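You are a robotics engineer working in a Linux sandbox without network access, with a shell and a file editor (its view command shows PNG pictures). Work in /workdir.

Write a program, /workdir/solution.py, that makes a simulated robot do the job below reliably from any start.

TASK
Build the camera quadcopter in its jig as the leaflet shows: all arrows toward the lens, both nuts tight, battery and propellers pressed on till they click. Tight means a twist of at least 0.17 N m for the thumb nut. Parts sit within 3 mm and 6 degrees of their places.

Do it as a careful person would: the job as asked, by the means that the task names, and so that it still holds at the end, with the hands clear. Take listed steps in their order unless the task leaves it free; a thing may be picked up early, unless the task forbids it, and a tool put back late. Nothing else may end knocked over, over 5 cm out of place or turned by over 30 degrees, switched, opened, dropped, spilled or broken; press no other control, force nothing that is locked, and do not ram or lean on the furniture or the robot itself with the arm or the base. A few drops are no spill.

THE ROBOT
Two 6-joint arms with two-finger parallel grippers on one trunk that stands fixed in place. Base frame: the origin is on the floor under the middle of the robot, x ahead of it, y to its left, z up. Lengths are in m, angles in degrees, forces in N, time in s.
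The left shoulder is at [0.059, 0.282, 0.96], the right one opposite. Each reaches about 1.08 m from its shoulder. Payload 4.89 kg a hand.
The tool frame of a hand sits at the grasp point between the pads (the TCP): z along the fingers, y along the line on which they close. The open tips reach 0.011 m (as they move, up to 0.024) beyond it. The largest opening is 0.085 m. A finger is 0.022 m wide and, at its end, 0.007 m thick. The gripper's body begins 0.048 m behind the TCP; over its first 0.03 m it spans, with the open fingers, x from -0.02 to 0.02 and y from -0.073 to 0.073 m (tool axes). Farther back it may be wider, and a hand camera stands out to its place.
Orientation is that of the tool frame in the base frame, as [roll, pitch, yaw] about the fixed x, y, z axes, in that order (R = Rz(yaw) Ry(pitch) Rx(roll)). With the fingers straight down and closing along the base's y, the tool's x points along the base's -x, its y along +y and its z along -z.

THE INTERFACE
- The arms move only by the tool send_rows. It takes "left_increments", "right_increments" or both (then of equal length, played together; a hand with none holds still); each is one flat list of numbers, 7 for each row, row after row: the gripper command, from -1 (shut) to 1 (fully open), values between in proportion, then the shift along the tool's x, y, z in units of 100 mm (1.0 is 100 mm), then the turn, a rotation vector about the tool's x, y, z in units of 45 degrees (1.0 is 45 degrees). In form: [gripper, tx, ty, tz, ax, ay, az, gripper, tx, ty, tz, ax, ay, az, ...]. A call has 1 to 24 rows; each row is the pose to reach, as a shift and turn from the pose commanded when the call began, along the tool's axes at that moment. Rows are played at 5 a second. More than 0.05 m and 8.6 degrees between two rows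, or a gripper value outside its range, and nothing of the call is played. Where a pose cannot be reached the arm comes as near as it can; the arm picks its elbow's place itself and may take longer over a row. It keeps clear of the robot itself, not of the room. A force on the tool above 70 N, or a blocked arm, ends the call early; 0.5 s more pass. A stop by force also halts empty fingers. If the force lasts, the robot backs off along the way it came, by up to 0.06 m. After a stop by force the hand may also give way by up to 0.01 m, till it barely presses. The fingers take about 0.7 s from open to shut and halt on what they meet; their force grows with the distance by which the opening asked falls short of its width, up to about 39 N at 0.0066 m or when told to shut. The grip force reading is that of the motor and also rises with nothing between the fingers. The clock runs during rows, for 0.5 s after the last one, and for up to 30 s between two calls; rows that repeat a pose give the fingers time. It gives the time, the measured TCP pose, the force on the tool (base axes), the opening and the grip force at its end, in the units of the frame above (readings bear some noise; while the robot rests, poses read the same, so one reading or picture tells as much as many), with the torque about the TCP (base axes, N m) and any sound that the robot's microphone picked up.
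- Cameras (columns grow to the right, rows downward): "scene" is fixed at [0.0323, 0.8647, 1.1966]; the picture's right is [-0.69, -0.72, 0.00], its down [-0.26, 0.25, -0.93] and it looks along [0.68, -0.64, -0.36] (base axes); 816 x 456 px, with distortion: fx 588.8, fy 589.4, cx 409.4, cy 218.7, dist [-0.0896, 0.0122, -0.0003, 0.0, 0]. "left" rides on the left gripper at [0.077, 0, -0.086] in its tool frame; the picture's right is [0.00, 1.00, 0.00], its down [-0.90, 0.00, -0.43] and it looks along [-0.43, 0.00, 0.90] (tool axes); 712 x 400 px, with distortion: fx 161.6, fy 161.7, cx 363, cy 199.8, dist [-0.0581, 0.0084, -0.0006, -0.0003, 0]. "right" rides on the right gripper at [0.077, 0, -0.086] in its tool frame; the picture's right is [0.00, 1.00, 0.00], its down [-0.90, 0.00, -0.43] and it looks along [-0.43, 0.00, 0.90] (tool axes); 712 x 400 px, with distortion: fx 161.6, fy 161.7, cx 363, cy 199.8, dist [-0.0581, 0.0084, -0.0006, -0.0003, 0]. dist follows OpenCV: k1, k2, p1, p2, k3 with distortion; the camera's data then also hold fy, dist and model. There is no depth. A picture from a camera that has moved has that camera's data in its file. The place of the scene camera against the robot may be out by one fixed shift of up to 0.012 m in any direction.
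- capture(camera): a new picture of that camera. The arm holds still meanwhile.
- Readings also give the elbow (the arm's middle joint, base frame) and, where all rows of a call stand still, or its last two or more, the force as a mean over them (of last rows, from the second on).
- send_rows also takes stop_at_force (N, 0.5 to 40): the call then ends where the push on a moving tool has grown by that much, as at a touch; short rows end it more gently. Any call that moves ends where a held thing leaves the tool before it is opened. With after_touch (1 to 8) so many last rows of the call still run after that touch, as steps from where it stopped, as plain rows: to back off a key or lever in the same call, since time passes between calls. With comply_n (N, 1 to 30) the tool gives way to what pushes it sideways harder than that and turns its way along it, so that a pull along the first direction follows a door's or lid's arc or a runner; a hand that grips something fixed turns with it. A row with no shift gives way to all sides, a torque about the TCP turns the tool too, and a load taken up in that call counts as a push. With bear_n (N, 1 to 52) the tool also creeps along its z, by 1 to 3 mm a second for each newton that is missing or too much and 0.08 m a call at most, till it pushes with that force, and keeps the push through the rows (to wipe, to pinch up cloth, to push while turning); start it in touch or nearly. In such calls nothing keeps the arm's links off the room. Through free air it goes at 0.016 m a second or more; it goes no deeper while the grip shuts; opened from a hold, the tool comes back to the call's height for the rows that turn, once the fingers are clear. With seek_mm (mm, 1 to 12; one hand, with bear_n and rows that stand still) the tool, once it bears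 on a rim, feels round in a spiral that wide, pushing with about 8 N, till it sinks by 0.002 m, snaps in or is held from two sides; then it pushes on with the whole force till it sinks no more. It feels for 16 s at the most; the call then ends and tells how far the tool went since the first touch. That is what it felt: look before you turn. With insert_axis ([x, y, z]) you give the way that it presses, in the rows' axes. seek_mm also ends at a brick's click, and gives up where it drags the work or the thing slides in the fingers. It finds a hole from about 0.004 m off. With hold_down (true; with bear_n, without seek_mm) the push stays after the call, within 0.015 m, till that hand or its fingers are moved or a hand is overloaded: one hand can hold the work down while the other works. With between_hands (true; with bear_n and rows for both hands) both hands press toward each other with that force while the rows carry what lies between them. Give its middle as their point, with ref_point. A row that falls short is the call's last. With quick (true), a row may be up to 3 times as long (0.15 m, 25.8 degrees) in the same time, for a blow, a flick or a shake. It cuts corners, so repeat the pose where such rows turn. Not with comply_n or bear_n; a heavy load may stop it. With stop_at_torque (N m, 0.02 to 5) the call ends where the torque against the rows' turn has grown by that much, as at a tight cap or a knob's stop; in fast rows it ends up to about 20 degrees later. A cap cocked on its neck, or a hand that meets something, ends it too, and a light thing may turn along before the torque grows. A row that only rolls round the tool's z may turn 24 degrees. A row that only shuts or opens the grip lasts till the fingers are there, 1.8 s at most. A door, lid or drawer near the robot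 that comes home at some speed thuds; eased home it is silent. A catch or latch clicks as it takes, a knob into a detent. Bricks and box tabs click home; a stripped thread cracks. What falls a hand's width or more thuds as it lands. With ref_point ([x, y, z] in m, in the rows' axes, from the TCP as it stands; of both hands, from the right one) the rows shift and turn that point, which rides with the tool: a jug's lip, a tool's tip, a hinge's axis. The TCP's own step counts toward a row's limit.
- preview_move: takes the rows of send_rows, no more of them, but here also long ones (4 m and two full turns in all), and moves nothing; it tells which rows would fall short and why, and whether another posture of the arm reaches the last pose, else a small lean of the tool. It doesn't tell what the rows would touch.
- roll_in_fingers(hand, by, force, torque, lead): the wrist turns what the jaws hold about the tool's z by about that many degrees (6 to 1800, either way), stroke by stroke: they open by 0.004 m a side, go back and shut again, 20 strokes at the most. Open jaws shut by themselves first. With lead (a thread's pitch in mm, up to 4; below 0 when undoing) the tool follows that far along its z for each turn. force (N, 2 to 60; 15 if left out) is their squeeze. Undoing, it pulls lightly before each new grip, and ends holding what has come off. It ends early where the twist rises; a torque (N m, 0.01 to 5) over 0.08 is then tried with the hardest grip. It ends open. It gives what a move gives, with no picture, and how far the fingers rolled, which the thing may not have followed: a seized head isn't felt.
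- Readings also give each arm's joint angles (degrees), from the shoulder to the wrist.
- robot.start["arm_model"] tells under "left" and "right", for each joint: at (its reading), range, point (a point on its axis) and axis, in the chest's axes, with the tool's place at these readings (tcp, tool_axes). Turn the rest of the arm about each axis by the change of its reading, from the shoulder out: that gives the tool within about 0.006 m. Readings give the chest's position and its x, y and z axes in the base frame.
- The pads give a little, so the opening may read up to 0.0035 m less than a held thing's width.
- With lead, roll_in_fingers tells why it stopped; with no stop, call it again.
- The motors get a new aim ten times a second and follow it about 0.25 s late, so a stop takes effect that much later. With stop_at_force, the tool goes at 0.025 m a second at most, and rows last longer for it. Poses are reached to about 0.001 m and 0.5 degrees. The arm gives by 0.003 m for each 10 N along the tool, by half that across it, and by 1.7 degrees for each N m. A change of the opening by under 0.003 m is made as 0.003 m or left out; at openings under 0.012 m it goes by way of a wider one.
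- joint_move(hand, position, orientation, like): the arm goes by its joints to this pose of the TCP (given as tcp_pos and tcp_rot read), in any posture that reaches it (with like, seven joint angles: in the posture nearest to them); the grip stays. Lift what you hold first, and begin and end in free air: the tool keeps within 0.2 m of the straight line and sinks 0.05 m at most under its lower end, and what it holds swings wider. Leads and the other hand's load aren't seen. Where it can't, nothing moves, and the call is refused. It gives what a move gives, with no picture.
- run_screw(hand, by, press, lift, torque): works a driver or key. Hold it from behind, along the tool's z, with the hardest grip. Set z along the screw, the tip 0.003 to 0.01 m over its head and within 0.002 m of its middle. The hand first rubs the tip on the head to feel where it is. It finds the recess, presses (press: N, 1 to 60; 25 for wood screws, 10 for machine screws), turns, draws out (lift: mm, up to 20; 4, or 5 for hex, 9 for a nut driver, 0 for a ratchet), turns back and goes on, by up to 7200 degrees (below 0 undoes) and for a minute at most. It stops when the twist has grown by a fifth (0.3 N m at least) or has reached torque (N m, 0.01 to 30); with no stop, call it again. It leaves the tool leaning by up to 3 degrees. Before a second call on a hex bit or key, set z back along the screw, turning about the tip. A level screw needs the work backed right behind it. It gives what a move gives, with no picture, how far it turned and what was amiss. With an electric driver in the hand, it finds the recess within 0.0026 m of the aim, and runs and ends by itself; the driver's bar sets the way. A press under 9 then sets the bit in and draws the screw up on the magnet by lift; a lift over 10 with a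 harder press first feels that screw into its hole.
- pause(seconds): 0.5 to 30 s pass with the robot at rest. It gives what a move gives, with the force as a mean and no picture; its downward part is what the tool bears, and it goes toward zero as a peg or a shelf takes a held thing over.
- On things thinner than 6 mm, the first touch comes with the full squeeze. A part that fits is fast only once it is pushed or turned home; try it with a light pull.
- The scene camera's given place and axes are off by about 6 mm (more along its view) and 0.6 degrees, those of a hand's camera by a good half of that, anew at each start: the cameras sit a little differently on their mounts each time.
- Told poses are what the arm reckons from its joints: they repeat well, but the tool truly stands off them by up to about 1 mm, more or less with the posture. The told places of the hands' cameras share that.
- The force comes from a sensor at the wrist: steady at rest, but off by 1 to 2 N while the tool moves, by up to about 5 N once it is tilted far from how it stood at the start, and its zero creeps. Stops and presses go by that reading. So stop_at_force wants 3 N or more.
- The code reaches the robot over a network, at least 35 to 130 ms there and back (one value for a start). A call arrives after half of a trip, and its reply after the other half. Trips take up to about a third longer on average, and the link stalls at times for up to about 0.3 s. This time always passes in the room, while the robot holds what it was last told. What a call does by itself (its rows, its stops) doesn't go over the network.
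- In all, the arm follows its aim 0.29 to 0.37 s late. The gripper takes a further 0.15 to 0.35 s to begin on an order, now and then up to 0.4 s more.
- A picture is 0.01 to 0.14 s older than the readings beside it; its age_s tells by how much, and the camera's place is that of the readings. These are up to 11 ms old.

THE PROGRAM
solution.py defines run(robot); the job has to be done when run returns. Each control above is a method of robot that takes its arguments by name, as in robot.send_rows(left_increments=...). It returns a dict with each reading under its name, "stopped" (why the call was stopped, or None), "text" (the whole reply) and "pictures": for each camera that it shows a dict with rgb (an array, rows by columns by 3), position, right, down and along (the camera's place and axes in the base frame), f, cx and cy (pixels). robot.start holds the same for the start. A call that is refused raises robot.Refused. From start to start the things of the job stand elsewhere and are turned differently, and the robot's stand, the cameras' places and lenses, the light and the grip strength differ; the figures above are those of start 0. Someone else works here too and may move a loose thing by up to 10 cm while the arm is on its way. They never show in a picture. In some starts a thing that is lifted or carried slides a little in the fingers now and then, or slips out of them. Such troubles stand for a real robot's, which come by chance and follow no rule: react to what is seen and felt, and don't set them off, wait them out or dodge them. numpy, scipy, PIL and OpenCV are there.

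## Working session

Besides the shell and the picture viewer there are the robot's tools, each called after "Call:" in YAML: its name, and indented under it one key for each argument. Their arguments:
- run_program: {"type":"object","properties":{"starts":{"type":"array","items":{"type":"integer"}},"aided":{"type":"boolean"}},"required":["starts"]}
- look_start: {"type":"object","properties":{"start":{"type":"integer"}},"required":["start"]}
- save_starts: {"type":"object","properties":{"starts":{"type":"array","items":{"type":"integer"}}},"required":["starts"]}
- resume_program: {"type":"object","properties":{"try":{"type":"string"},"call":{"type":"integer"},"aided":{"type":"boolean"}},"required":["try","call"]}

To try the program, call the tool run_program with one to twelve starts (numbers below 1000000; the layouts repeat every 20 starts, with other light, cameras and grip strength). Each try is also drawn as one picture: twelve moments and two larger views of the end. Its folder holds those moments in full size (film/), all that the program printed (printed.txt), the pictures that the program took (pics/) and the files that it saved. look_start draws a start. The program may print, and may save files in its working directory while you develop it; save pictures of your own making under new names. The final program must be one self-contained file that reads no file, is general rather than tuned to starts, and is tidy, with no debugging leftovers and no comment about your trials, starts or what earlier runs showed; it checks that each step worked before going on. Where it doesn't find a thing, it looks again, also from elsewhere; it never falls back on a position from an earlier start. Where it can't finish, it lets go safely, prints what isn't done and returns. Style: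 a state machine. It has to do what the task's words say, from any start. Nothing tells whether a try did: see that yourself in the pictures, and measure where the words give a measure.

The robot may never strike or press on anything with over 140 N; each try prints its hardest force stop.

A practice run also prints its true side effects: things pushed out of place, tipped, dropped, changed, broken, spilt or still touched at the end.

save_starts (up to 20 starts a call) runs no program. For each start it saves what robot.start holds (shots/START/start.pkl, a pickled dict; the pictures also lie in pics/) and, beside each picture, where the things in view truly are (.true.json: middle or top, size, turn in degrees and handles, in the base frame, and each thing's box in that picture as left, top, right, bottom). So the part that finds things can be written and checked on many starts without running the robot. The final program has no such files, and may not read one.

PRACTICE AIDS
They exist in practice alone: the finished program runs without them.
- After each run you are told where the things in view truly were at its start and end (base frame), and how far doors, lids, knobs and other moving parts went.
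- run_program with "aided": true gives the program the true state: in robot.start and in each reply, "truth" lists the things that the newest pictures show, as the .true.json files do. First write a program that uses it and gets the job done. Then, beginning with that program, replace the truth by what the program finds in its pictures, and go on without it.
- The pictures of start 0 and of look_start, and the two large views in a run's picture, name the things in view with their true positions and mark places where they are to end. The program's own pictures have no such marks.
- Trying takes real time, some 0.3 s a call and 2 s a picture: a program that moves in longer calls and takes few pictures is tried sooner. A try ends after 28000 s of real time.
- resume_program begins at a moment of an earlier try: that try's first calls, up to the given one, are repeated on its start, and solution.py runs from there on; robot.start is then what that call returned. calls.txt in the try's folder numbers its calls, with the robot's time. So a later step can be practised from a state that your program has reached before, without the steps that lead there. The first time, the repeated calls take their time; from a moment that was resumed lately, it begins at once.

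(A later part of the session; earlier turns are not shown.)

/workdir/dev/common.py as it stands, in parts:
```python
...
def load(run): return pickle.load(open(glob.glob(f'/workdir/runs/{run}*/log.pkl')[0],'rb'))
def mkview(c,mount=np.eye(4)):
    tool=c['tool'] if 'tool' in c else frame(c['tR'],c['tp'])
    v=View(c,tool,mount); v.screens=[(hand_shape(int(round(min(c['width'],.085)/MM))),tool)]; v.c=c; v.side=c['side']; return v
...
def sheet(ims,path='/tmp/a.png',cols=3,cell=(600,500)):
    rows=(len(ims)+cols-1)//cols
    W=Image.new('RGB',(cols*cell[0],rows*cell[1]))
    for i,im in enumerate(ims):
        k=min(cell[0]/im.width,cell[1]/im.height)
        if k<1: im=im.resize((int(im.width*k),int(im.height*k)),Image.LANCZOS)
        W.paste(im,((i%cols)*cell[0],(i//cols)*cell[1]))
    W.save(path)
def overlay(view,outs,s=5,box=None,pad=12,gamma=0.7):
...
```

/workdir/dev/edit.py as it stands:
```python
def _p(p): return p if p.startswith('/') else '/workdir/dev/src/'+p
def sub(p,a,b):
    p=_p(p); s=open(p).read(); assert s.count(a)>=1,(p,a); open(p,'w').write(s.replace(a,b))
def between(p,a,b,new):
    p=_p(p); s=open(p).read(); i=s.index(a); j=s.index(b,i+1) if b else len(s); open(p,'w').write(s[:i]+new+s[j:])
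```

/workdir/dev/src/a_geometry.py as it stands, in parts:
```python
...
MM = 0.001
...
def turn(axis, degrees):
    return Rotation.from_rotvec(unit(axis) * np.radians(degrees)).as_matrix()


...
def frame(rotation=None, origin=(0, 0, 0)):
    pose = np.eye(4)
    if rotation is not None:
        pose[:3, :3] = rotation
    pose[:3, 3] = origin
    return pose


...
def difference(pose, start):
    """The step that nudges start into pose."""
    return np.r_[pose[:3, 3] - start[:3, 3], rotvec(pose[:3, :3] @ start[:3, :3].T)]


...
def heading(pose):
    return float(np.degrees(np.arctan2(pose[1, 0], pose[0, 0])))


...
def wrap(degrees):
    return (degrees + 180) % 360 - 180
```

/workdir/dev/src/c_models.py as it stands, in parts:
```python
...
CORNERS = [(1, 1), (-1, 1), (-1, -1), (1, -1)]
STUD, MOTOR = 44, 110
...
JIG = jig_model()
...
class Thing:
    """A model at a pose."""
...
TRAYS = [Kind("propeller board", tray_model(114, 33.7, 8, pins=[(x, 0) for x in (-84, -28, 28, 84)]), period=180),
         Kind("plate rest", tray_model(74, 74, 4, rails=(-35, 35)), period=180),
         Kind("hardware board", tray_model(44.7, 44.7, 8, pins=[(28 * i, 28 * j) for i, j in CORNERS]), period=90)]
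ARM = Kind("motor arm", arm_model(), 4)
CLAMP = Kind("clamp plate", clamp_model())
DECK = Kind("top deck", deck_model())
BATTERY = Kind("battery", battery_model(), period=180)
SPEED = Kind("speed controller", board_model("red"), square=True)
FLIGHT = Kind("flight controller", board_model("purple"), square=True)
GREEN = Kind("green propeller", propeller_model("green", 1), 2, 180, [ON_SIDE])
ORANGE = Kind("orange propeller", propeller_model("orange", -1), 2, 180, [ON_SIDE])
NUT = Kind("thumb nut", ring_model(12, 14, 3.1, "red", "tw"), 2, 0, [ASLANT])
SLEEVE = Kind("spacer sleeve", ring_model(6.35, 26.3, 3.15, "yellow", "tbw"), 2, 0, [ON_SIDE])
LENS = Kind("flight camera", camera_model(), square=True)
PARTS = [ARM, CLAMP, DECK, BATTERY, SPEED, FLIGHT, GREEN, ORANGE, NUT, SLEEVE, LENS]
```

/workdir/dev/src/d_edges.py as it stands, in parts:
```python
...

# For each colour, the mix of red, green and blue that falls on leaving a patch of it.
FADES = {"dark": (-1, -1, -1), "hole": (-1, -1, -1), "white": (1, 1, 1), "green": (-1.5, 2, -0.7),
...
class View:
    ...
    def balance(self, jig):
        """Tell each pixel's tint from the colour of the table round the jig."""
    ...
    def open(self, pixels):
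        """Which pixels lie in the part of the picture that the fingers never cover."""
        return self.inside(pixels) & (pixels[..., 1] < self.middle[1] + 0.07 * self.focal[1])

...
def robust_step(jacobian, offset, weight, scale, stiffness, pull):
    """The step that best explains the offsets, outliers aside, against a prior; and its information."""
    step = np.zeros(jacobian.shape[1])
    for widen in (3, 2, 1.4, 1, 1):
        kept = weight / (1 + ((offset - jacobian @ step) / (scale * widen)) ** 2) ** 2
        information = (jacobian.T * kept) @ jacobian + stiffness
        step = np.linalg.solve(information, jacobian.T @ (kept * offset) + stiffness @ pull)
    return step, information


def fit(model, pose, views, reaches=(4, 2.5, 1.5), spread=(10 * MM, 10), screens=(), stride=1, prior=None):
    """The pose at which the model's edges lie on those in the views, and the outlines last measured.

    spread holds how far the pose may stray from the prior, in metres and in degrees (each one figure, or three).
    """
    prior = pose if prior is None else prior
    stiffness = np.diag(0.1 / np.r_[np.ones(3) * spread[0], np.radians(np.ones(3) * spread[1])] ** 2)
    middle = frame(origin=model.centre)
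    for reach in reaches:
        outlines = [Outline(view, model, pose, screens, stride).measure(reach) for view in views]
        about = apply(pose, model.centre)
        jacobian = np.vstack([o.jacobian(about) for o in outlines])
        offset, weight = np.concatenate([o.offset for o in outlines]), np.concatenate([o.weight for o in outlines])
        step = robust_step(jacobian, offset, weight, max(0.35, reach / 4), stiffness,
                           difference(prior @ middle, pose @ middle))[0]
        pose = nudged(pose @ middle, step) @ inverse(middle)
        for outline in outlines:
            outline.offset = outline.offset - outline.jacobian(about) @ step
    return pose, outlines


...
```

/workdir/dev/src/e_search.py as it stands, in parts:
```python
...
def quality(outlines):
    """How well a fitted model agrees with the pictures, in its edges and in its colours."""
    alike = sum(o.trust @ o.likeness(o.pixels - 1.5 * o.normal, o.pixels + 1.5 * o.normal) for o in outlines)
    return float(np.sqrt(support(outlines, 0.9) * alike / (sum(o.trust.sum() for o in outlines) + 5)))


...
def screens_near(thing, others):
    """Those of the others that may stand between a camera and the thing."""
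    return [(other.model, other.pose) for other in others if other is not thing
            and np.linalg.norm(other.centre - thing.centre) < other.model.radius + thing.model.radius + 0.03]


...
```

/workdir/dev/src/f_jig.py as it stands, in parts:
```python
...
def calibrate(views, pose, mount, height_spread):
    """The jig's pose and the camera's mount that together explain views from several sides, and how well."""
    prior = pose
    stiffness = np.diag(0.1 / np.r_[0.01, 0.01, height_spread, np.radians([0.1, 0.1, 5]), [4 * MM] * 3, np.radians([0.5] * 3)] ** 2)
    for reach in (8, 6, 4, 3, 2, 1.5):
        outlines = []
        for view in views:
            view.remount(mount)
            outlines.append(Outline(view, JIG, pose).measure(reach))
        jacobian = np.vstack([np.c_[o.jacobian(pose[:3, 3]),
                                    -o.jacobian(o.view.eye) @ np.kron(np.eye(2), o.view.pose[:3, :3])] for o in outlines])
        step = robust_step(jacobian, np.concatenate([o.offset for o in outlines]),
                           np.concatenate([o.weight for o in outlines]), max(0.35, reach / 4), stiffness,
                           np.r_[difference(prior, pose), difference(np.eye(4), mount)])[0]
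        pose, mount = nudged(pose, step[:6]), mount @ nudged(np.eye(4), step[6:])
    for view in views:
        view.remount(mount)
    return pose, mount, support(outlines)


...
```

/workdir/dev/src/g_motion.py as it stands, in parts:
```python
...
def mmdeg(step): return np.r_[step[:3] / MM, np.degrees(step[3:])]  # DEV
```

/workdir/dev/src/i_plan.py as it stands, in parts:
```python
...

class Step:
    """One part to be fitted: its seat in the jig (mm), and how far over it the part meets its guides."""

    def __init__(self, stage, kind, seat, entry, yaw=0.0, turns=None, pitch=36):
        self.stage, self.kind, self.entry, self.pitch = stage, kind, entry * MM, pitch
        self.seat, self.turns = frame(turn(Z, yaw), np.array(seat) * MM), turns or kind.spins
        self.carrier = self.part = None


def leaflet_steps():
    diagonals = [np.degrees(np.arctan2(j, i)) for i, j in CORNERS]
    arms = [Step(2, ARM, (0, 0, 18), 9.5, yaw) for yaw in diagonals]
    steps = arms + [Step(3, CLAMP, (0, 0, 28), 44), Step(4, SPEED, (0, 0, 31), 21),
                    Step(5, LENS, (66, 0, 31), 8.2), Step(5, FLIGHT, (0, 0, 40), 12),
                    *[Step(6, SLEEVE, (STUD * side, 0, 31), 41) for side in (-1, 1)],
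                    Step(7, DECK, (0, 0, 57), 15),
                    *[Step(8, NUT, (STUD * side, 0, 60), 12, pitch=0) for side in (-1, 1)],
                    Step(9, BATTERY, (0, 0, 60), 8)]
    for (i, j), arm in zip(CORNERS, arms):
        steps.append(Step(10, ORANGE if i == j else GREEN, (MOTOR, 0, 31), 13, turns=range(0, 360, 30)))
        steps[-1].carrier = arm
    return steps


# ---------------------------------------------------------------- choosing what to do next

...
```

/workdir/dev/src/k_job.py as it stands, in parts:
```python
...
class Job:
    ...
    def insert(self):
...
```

View /tmp/a.png

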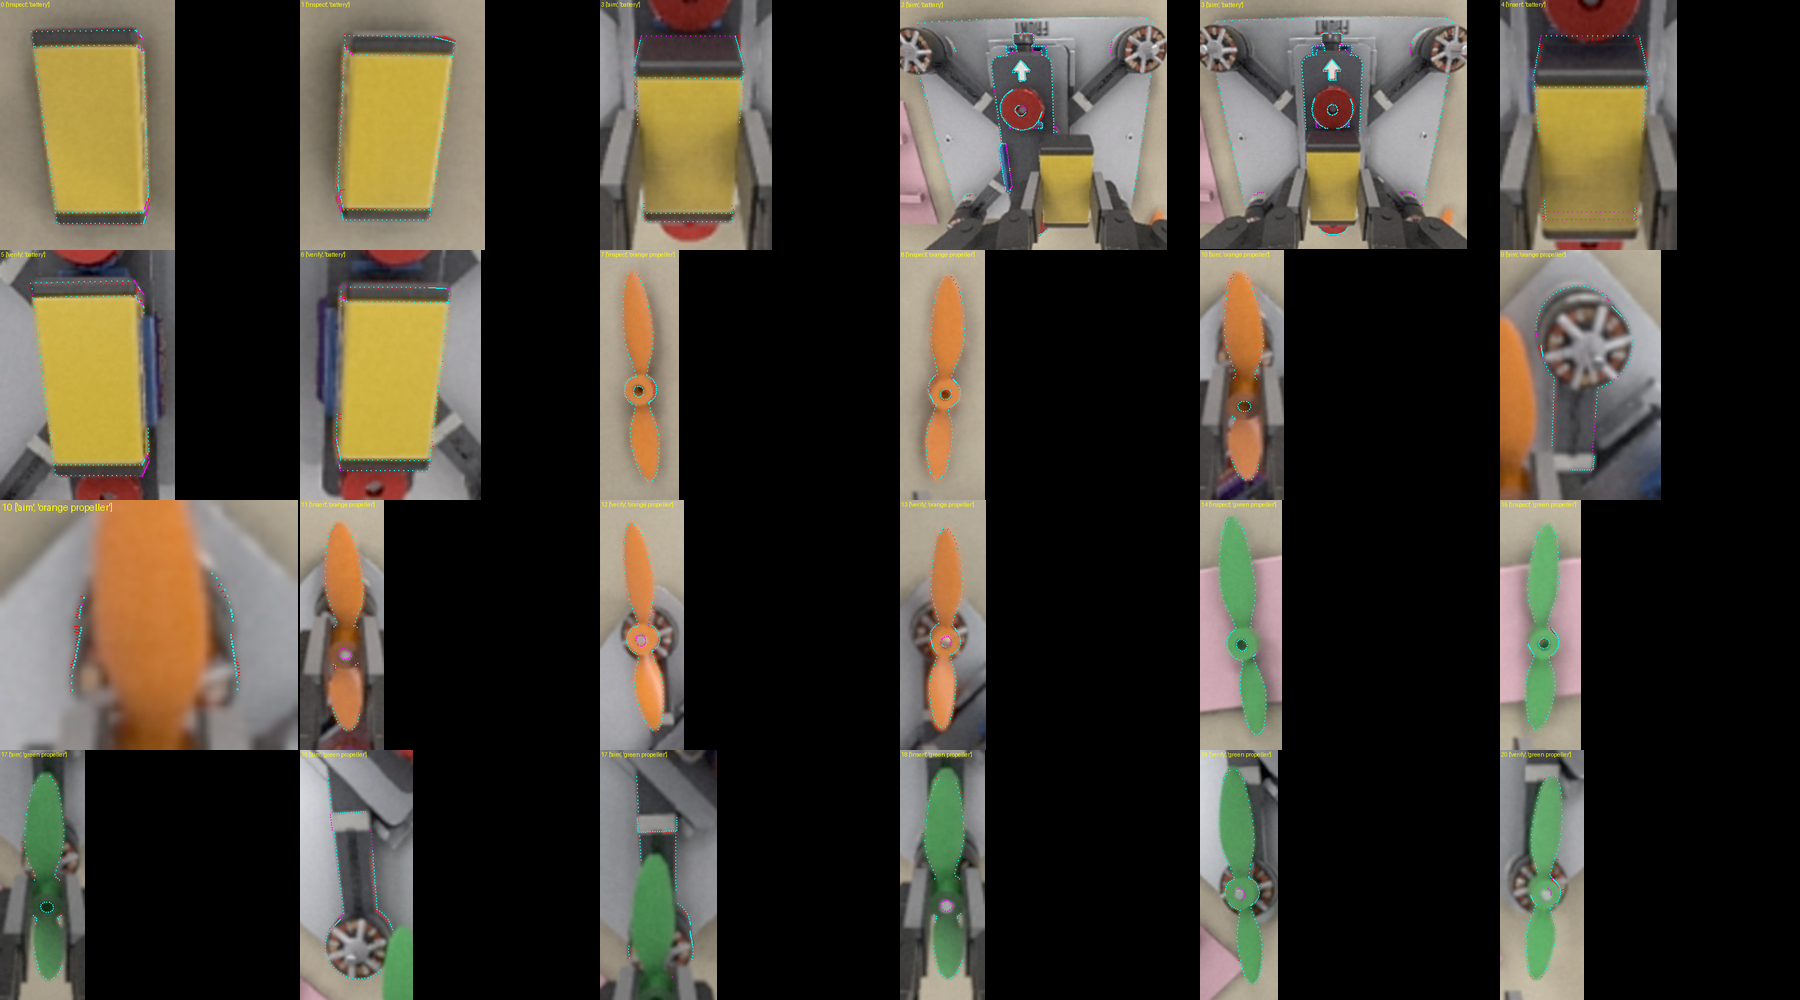

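```bash
cd /workdir
python - <<'E'
import sys; sys.path.insert(0,'/workdir/dev')
from edit import *
# ---- fit: edge points err together
sub('d_edges.py',"""        step = robust_step(jacobian, offset, weight, max(0.35, reach / 4), stiffness,
                           difference(prior @ middle, pose @ middle))[0]""","""        step = robust_step(jacobian, offset, weight * INDEPENDENT / max(INDEPENDENT, weight.sum()),
                           max(0.35, reach / 4), stiffness, difference(prior @ middle, pose @ middle))""")
sub('d_edges.py',"""against a prior; and its information.\"\"\"""","""against a prior.\"\"\"""")
sub('d_edges.py',"    return step, information\n","    return step\n")
sub('f_jig.py',"difference(np.eye(4), mount)])[0]","difference(np.eye(4), mount)])")
sub('d_edges.py',"def fit(model, pose, views, reaches=(4, 2.5, 1.5), spread=(10 * MM, 10), screens=(), stride=1, prior=None):","def fit(model, pose, views, reaches, spread, screens=(), stride=1):")
sub('d_edges.py',"may stray from the prior, in","may stray from the one given, in")
sub('d_edges.py',"    prior = pose if prior is None else prior\n    stiffness = np.diag(0.1 / np.r_[np.ones(3) * spread[0], np.radians(np.ones(3) * spread[1])] ** 2)\n    middle = frame(origin=model.centre)\n",
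 "    stiffness = np.diag(0.1 / np.r_[np.ones(3) * spread[0], np.radians(np.ones(3) * spread[1])] ** 2)\n    prior, middle = pose, frame(origin=model.centre)\n")
sub('d_edges.py',"# For each colour, the mix of red,","# Neighbouring edge points err together: all those of a fit count as this many measurements.\nINDEPENDENT = 20\n\n# For each colour, the mix of red,")
between('i_plan.py','class Step:','# ---------------------------------------------------------------- choosing','''class Step:
    """One part to be fitted: its seat in the jig, and how far over it (mm) it meets its guides and may come to rest."""

    def __init__(self, stage, kind, seat, entry, rest=1.6, yaw=0.0, turns=None, pitch=36, carrier=None):
        self.stage, self.kind, self.entry, self.rest, self.pitch = stage, kind, entry * MM, rest * MM, pitch
        self.seat, self.turns = frame(turn(Z, yaw), np.array(seat) * MM), turns or kind.spins
        self.carrier, self.part = carrier, None


def leaflet_steps():
    arms = [Step(1, ARM, (0, 0, 18), 9.5, yaw=np.degrees(np.arctan2(j, i))) for i, j in CORNERS]
    return [*arms,
            Step(2, CLAMP, (0, 0, 28.4), 43.6),
            Step(3, SPEED, (0, 0, 31.5), 21),
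            Step(4, LENS, (66, 0, 31.5), 8.2),
            Step(5, FLIGHT, (0, 0, 40.8), 12),
            *[Step(6, SLEEVE, (STUD * side, 0, 31.5), 40.5) for side in (-1, 1)],
            Step(7, DECK, (0, 0, 57.8), 14.2),
            *[Step(8, NUT, (STUD * side, 0, 61), 11, rest=6.5, pitch=3) for side in (-1, 1)],
            Step(9, BATTERY, (0, 0, 61), 8, rest=2.6),
            *[Step(10, ORANGE if i == j else GREEN, (MOTOR, 0, 29.5), 14.5, rest=3.5, turns=range(0, 360, 30), carrier=arm)
              for (i, j), arm in zip(CORNERS, arms)]]


''')
E
cat > dev/t_fit.py <<'E'
"""offline: seat and verify fits on a recorded full run"""
import sys; sys.path[:0]=['/workdir/dev']
from common import *
import d_edges
from j_look import *
import re
KINDS={k.name:k for k in TRAYS+PARTS}
def episodes(run):
    d=glob.glob(f'/workdir/runs/{run}*/')[0]; R=pickle.load(open(d+'log.pkl','rb'))
    cks=[pickle.load(open(f,'rb')) for f in sorted(glob.glob(d+'ck*.pkl'),key=lambda f:int(re.findall(r'ck(\d+)',f)[0]))]
    last=cks[-1]; jig=Thing(JIG,last['jig']); steps=leaflet_steps(); groups=[]
    for c in R:
        if c['tag'][0] in('aim','verify'):
            if not groups or (c['tag'][0]=='aim' and groups[-1]['verify']): groups.append(dict(aim=[],verify=[]))
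            groups[-1][c['tag'][0]].append(c)
    seated=[]
    for st,g,(n,T,q) in zip(steps,groups,last['seated']):
        base=(st.carrier.part.pose if st.carrier else jig.pose)@st.seat
        base=frame(turn(Z,min((heading(base)+y for y in st.turns),key=lambda h:abs(wrap(h-heading(T))))),base[:3,3])
        part=Thing(st.kind.model,base,st.kind)
        V={k:[mkview(c,c['mount']).balance(jig.pose) for c in v] for k,v in g.items()}
        yield st,part,jig,list(seated),V
        seated.append(part); st.part=part
if __name__=='__main__':
  np.set_printoptions(precision=1,suppress=True,linewidth=200,formatter={'float':lambda x:f'{x:5.1f}'})
  ims=[]
  for run in sys.argv[1:]:
    for st,part,jig,seated,V in episodes(run):
        txt=''
        for n in (20,8):
            d_edges.INDEPENDENT=n
            scr=screens_near(part,[jig]+seated)
            pose,o=fit(part.model,part.pose,V['verify'],(5,4,3,2,1.5),(3*MM,4),scr)
            m=frame(origin=part.model.centre)
            txt+=f' {mmdeg(difference(pose@m,part.pose@m))} q{quality(o):.2f}'
        print(st.kind.name[:10].ljust(10),txt)
        ims+=[overlay(v,[x],max(1.5,min(6,280/(np.ptp(x.pixels,axis=0).max()+24)))) for v,x in zip(V['verify'],o) if len(x.pixels)]
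  sheet(ims[-36:],cols=8,cell=(230,290))
E
python dev/t_fit.py 009_start63 009_start68
```

```text
motor arm   [ -0.7   0.3  -0.2   0.3  -0.2   0.3] q0.37 [ -0.7   0.2  -0.2   0.4  -0.1   0.3] q0.37
motor arm   [ -0.1   1.0  -0.1  -0.7   0.4  -0.5] q0.44 [ -0.1   1.0  -0.1  -0.4   0.3  -0.5] q0.43
motor arm   [  0.1  -0.4  -0.2  -0.1  -0.5   0.0] q0.37 [  0.1  -0.4  -0.2  -0.1  -0.4   0.1] q0.37
motor arm   [  0.6  -0.8  -0.5  -0.9  -0.3  -0.2] q0.39 [  0.6  -0.8  -0.5  -0.9  -0.3  -0.2] q0.39
clamp plat  [  1.3  -1.3   0.7   0.5  -0.2   0.0] q0.61 [  1.2  -1.2   0.6   0.3  -0.2   0.0] q0.61
speed cont  [  0.9  -0.7   1.1   0.4   0.3   1.0] q0.77 [  0.9  -0.7   1.0   0.2   0.3   0.9] q0.77
flight cam  [  1.6  -1.1   0.5  -0.4   1.6  -0.2] q0.49 [  1.7  -1.1   0.5  -0.0   1.1  -0.1] q0.49
flight con  [  1.5  -0.6   1.2   1.4   1.9   1.0] q0.63 [  1.5  -0.6   1.1   1.1   0.7   1.0] q0.62
spacer sle  [  0.8  -0.0   0.8  -0.2   0.1  -0.0] q0.53 [  0.7  -0.0   0.7  -0.1   0.1   0.0] q0.53
spacer sle  [  0.9  -0.9   1.3   0.3  -0.2   0.1] q0.42 [  0.9  -0.9   1.1   0.3  -0.1   0.0] q0.41
top deck    [  0.4   0.1   0.3  -0.4   0.0  -0.1] q0.60 [  0.4   0.1   0.3  -0.3   0.0  -0.1] q0.60
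thumb nut   [  0.6  -0.1   5.5   0.5   1.6   0.2] q0.72 [  0.7  -0.1   5.3   0.5   0.7   0.1] q0.71
thumb nut   [  0.3   0.1   1.6   0.5   0.3   0.4] q0.68 [  0.3   0.0   1.6   0.1   0.1   0.1] q0.67
battery     [  0.6   0.2   3.0   0.6  -1.9  -0.1] q0.60 [  0.5   0.2   3.0   0.5  -1.7  -0.1] q0.59
orange pro  [ -1.5   1.4   1.8   1.7   1.2  -1.2] q0.74 [ -1.6   1.4   1.7   1.5   0.9  -1.2] q0.74
green prop  [ -0.1  -0.9   1.3   1.0  -0.7  -0.1] q0.62 [ -0.1  -0.9   1.3   0.8  -0.5  -0.1] q0.62
orange pro  [ -0.0  -1.7   1.6   0.3  -0.2   0.5] q0.71 [ -0.0  -1.7   1.5   0.3  -0.1   0.4] q0.70
green prop  [ -0.6  -1.6   0.6   0.0   0.2   0.0] q0.62 [ -0.6  -1.6   0.6   0.0   0.2  -0.0] q0.62
motor arm   [  1.0  -0.6  -0.6  -0.6   0.3  -0.3] q0.39 [  0.9  -0.6  -0.5  -0.6   0.1  -0.2] q0.39
motor arm   [  1.2   1.2  -0.3  -0.6   0.3  -0.0] q0.43 [  1.2   1.2  -0.3  -0.4   0.1   0.0] q0.43
motor arm   [  0.2   0.1   0.5  -0.7   1.5   0.6] q0.40 [  0.2   0.1   0.2  -0.4   1.2   0.6] q0.40
motor arm   [ -0.3   0.7  -0.3  -0.8  -0.1  -0.3] q0.38 [ -0.3   0.6  -0.3  -0.8  -0.1  -0.4] q0.38
clamp plat  [  0.8   0.6  -0.2  -0.0  -0.1  -0.9] q0.62 [  0.8   0.6  -0.2  -0.0  -0.1  -0.9] q0.62
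speed cont  [  1.3   0.5   0.1   1.0   1.1  -0.5] q0.76 [  1.3   0.4   0.0   0.6   0.7  -0.6] q0.77
flight cam  [ -0.7  -1.0  -3.2   0.8  -5.3   1.1] q0.54 [ -0.5  -1.0  -3.0   0.2  -3.1   0.6] q0.52
flight con  [ -1.1  -1.7   1.6   0.3   0.5   1.8] q0.62 [ -1.1  -1.7   1.5   0.1   0.3   1.7] q0.62
spacer sle  [  0.8   0.0  -0.6   0.2  -2.5   0.1] q0.56 [  0.8   0.1  -0.2   0.2  -2.4   0.1] q0.55
spacer sle  [ -0.5  -1.0   1.6   0.1  -1.7  -0.0] q0.48 [ -0.6  -1.0   1.6   0.1  -1.4  -0.1] q0.47
top deck    [ -0.1   0.3   0.7  -0.3   0.1   0.9] q0.62 [ -0.1   0.3   0.7  -0.2   0.1   0.8] q0.62
thumb nut   [  0.3  -0.3   1.4   0.8   2.3  -0.0] q0.71 [  0.4  -0.3   1.3   0.3   1.0   0.0] q0.70
thumb nut   [ -0.5  -1.0   1.0  -0.4  -0.2   0.1] q0.72 [ -0.5  -1.0   0.9  -0.2  -0.1   0.0] q0.72
battery     [  0.8   0.2   2.7  -0.4  -5.1   1.3] q0.59 [  0.8   0.2   2.7  -0.3  -4.3   1.2] q0.58
orange pro  [ -0.6  -1.2   1.2   1.2   0.8   0.8] q0.72 [ -0.5  -1.1   1.0   0.6   0.6   0.7] q0.72
green prop  [  2.7   4.7   0.9   1.2  -1.3   1.8] q0.62 [  2.7   4.7   0.8   0.9  -1.0   1.8] q0.62
orange pro  [ -1.8   0.7   0.6   0.2  -0.1  -0.0] q0.71 [ -1.7   0.7   0.5   0.3  -0.2   0.0] q0.71
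green prop  [  0.4   1.4   1.1  -1.3   1.1  -1.5] q0.64 [  0.4   1.4   1.0  -0.7   0.6  -1.4] q0.64
```

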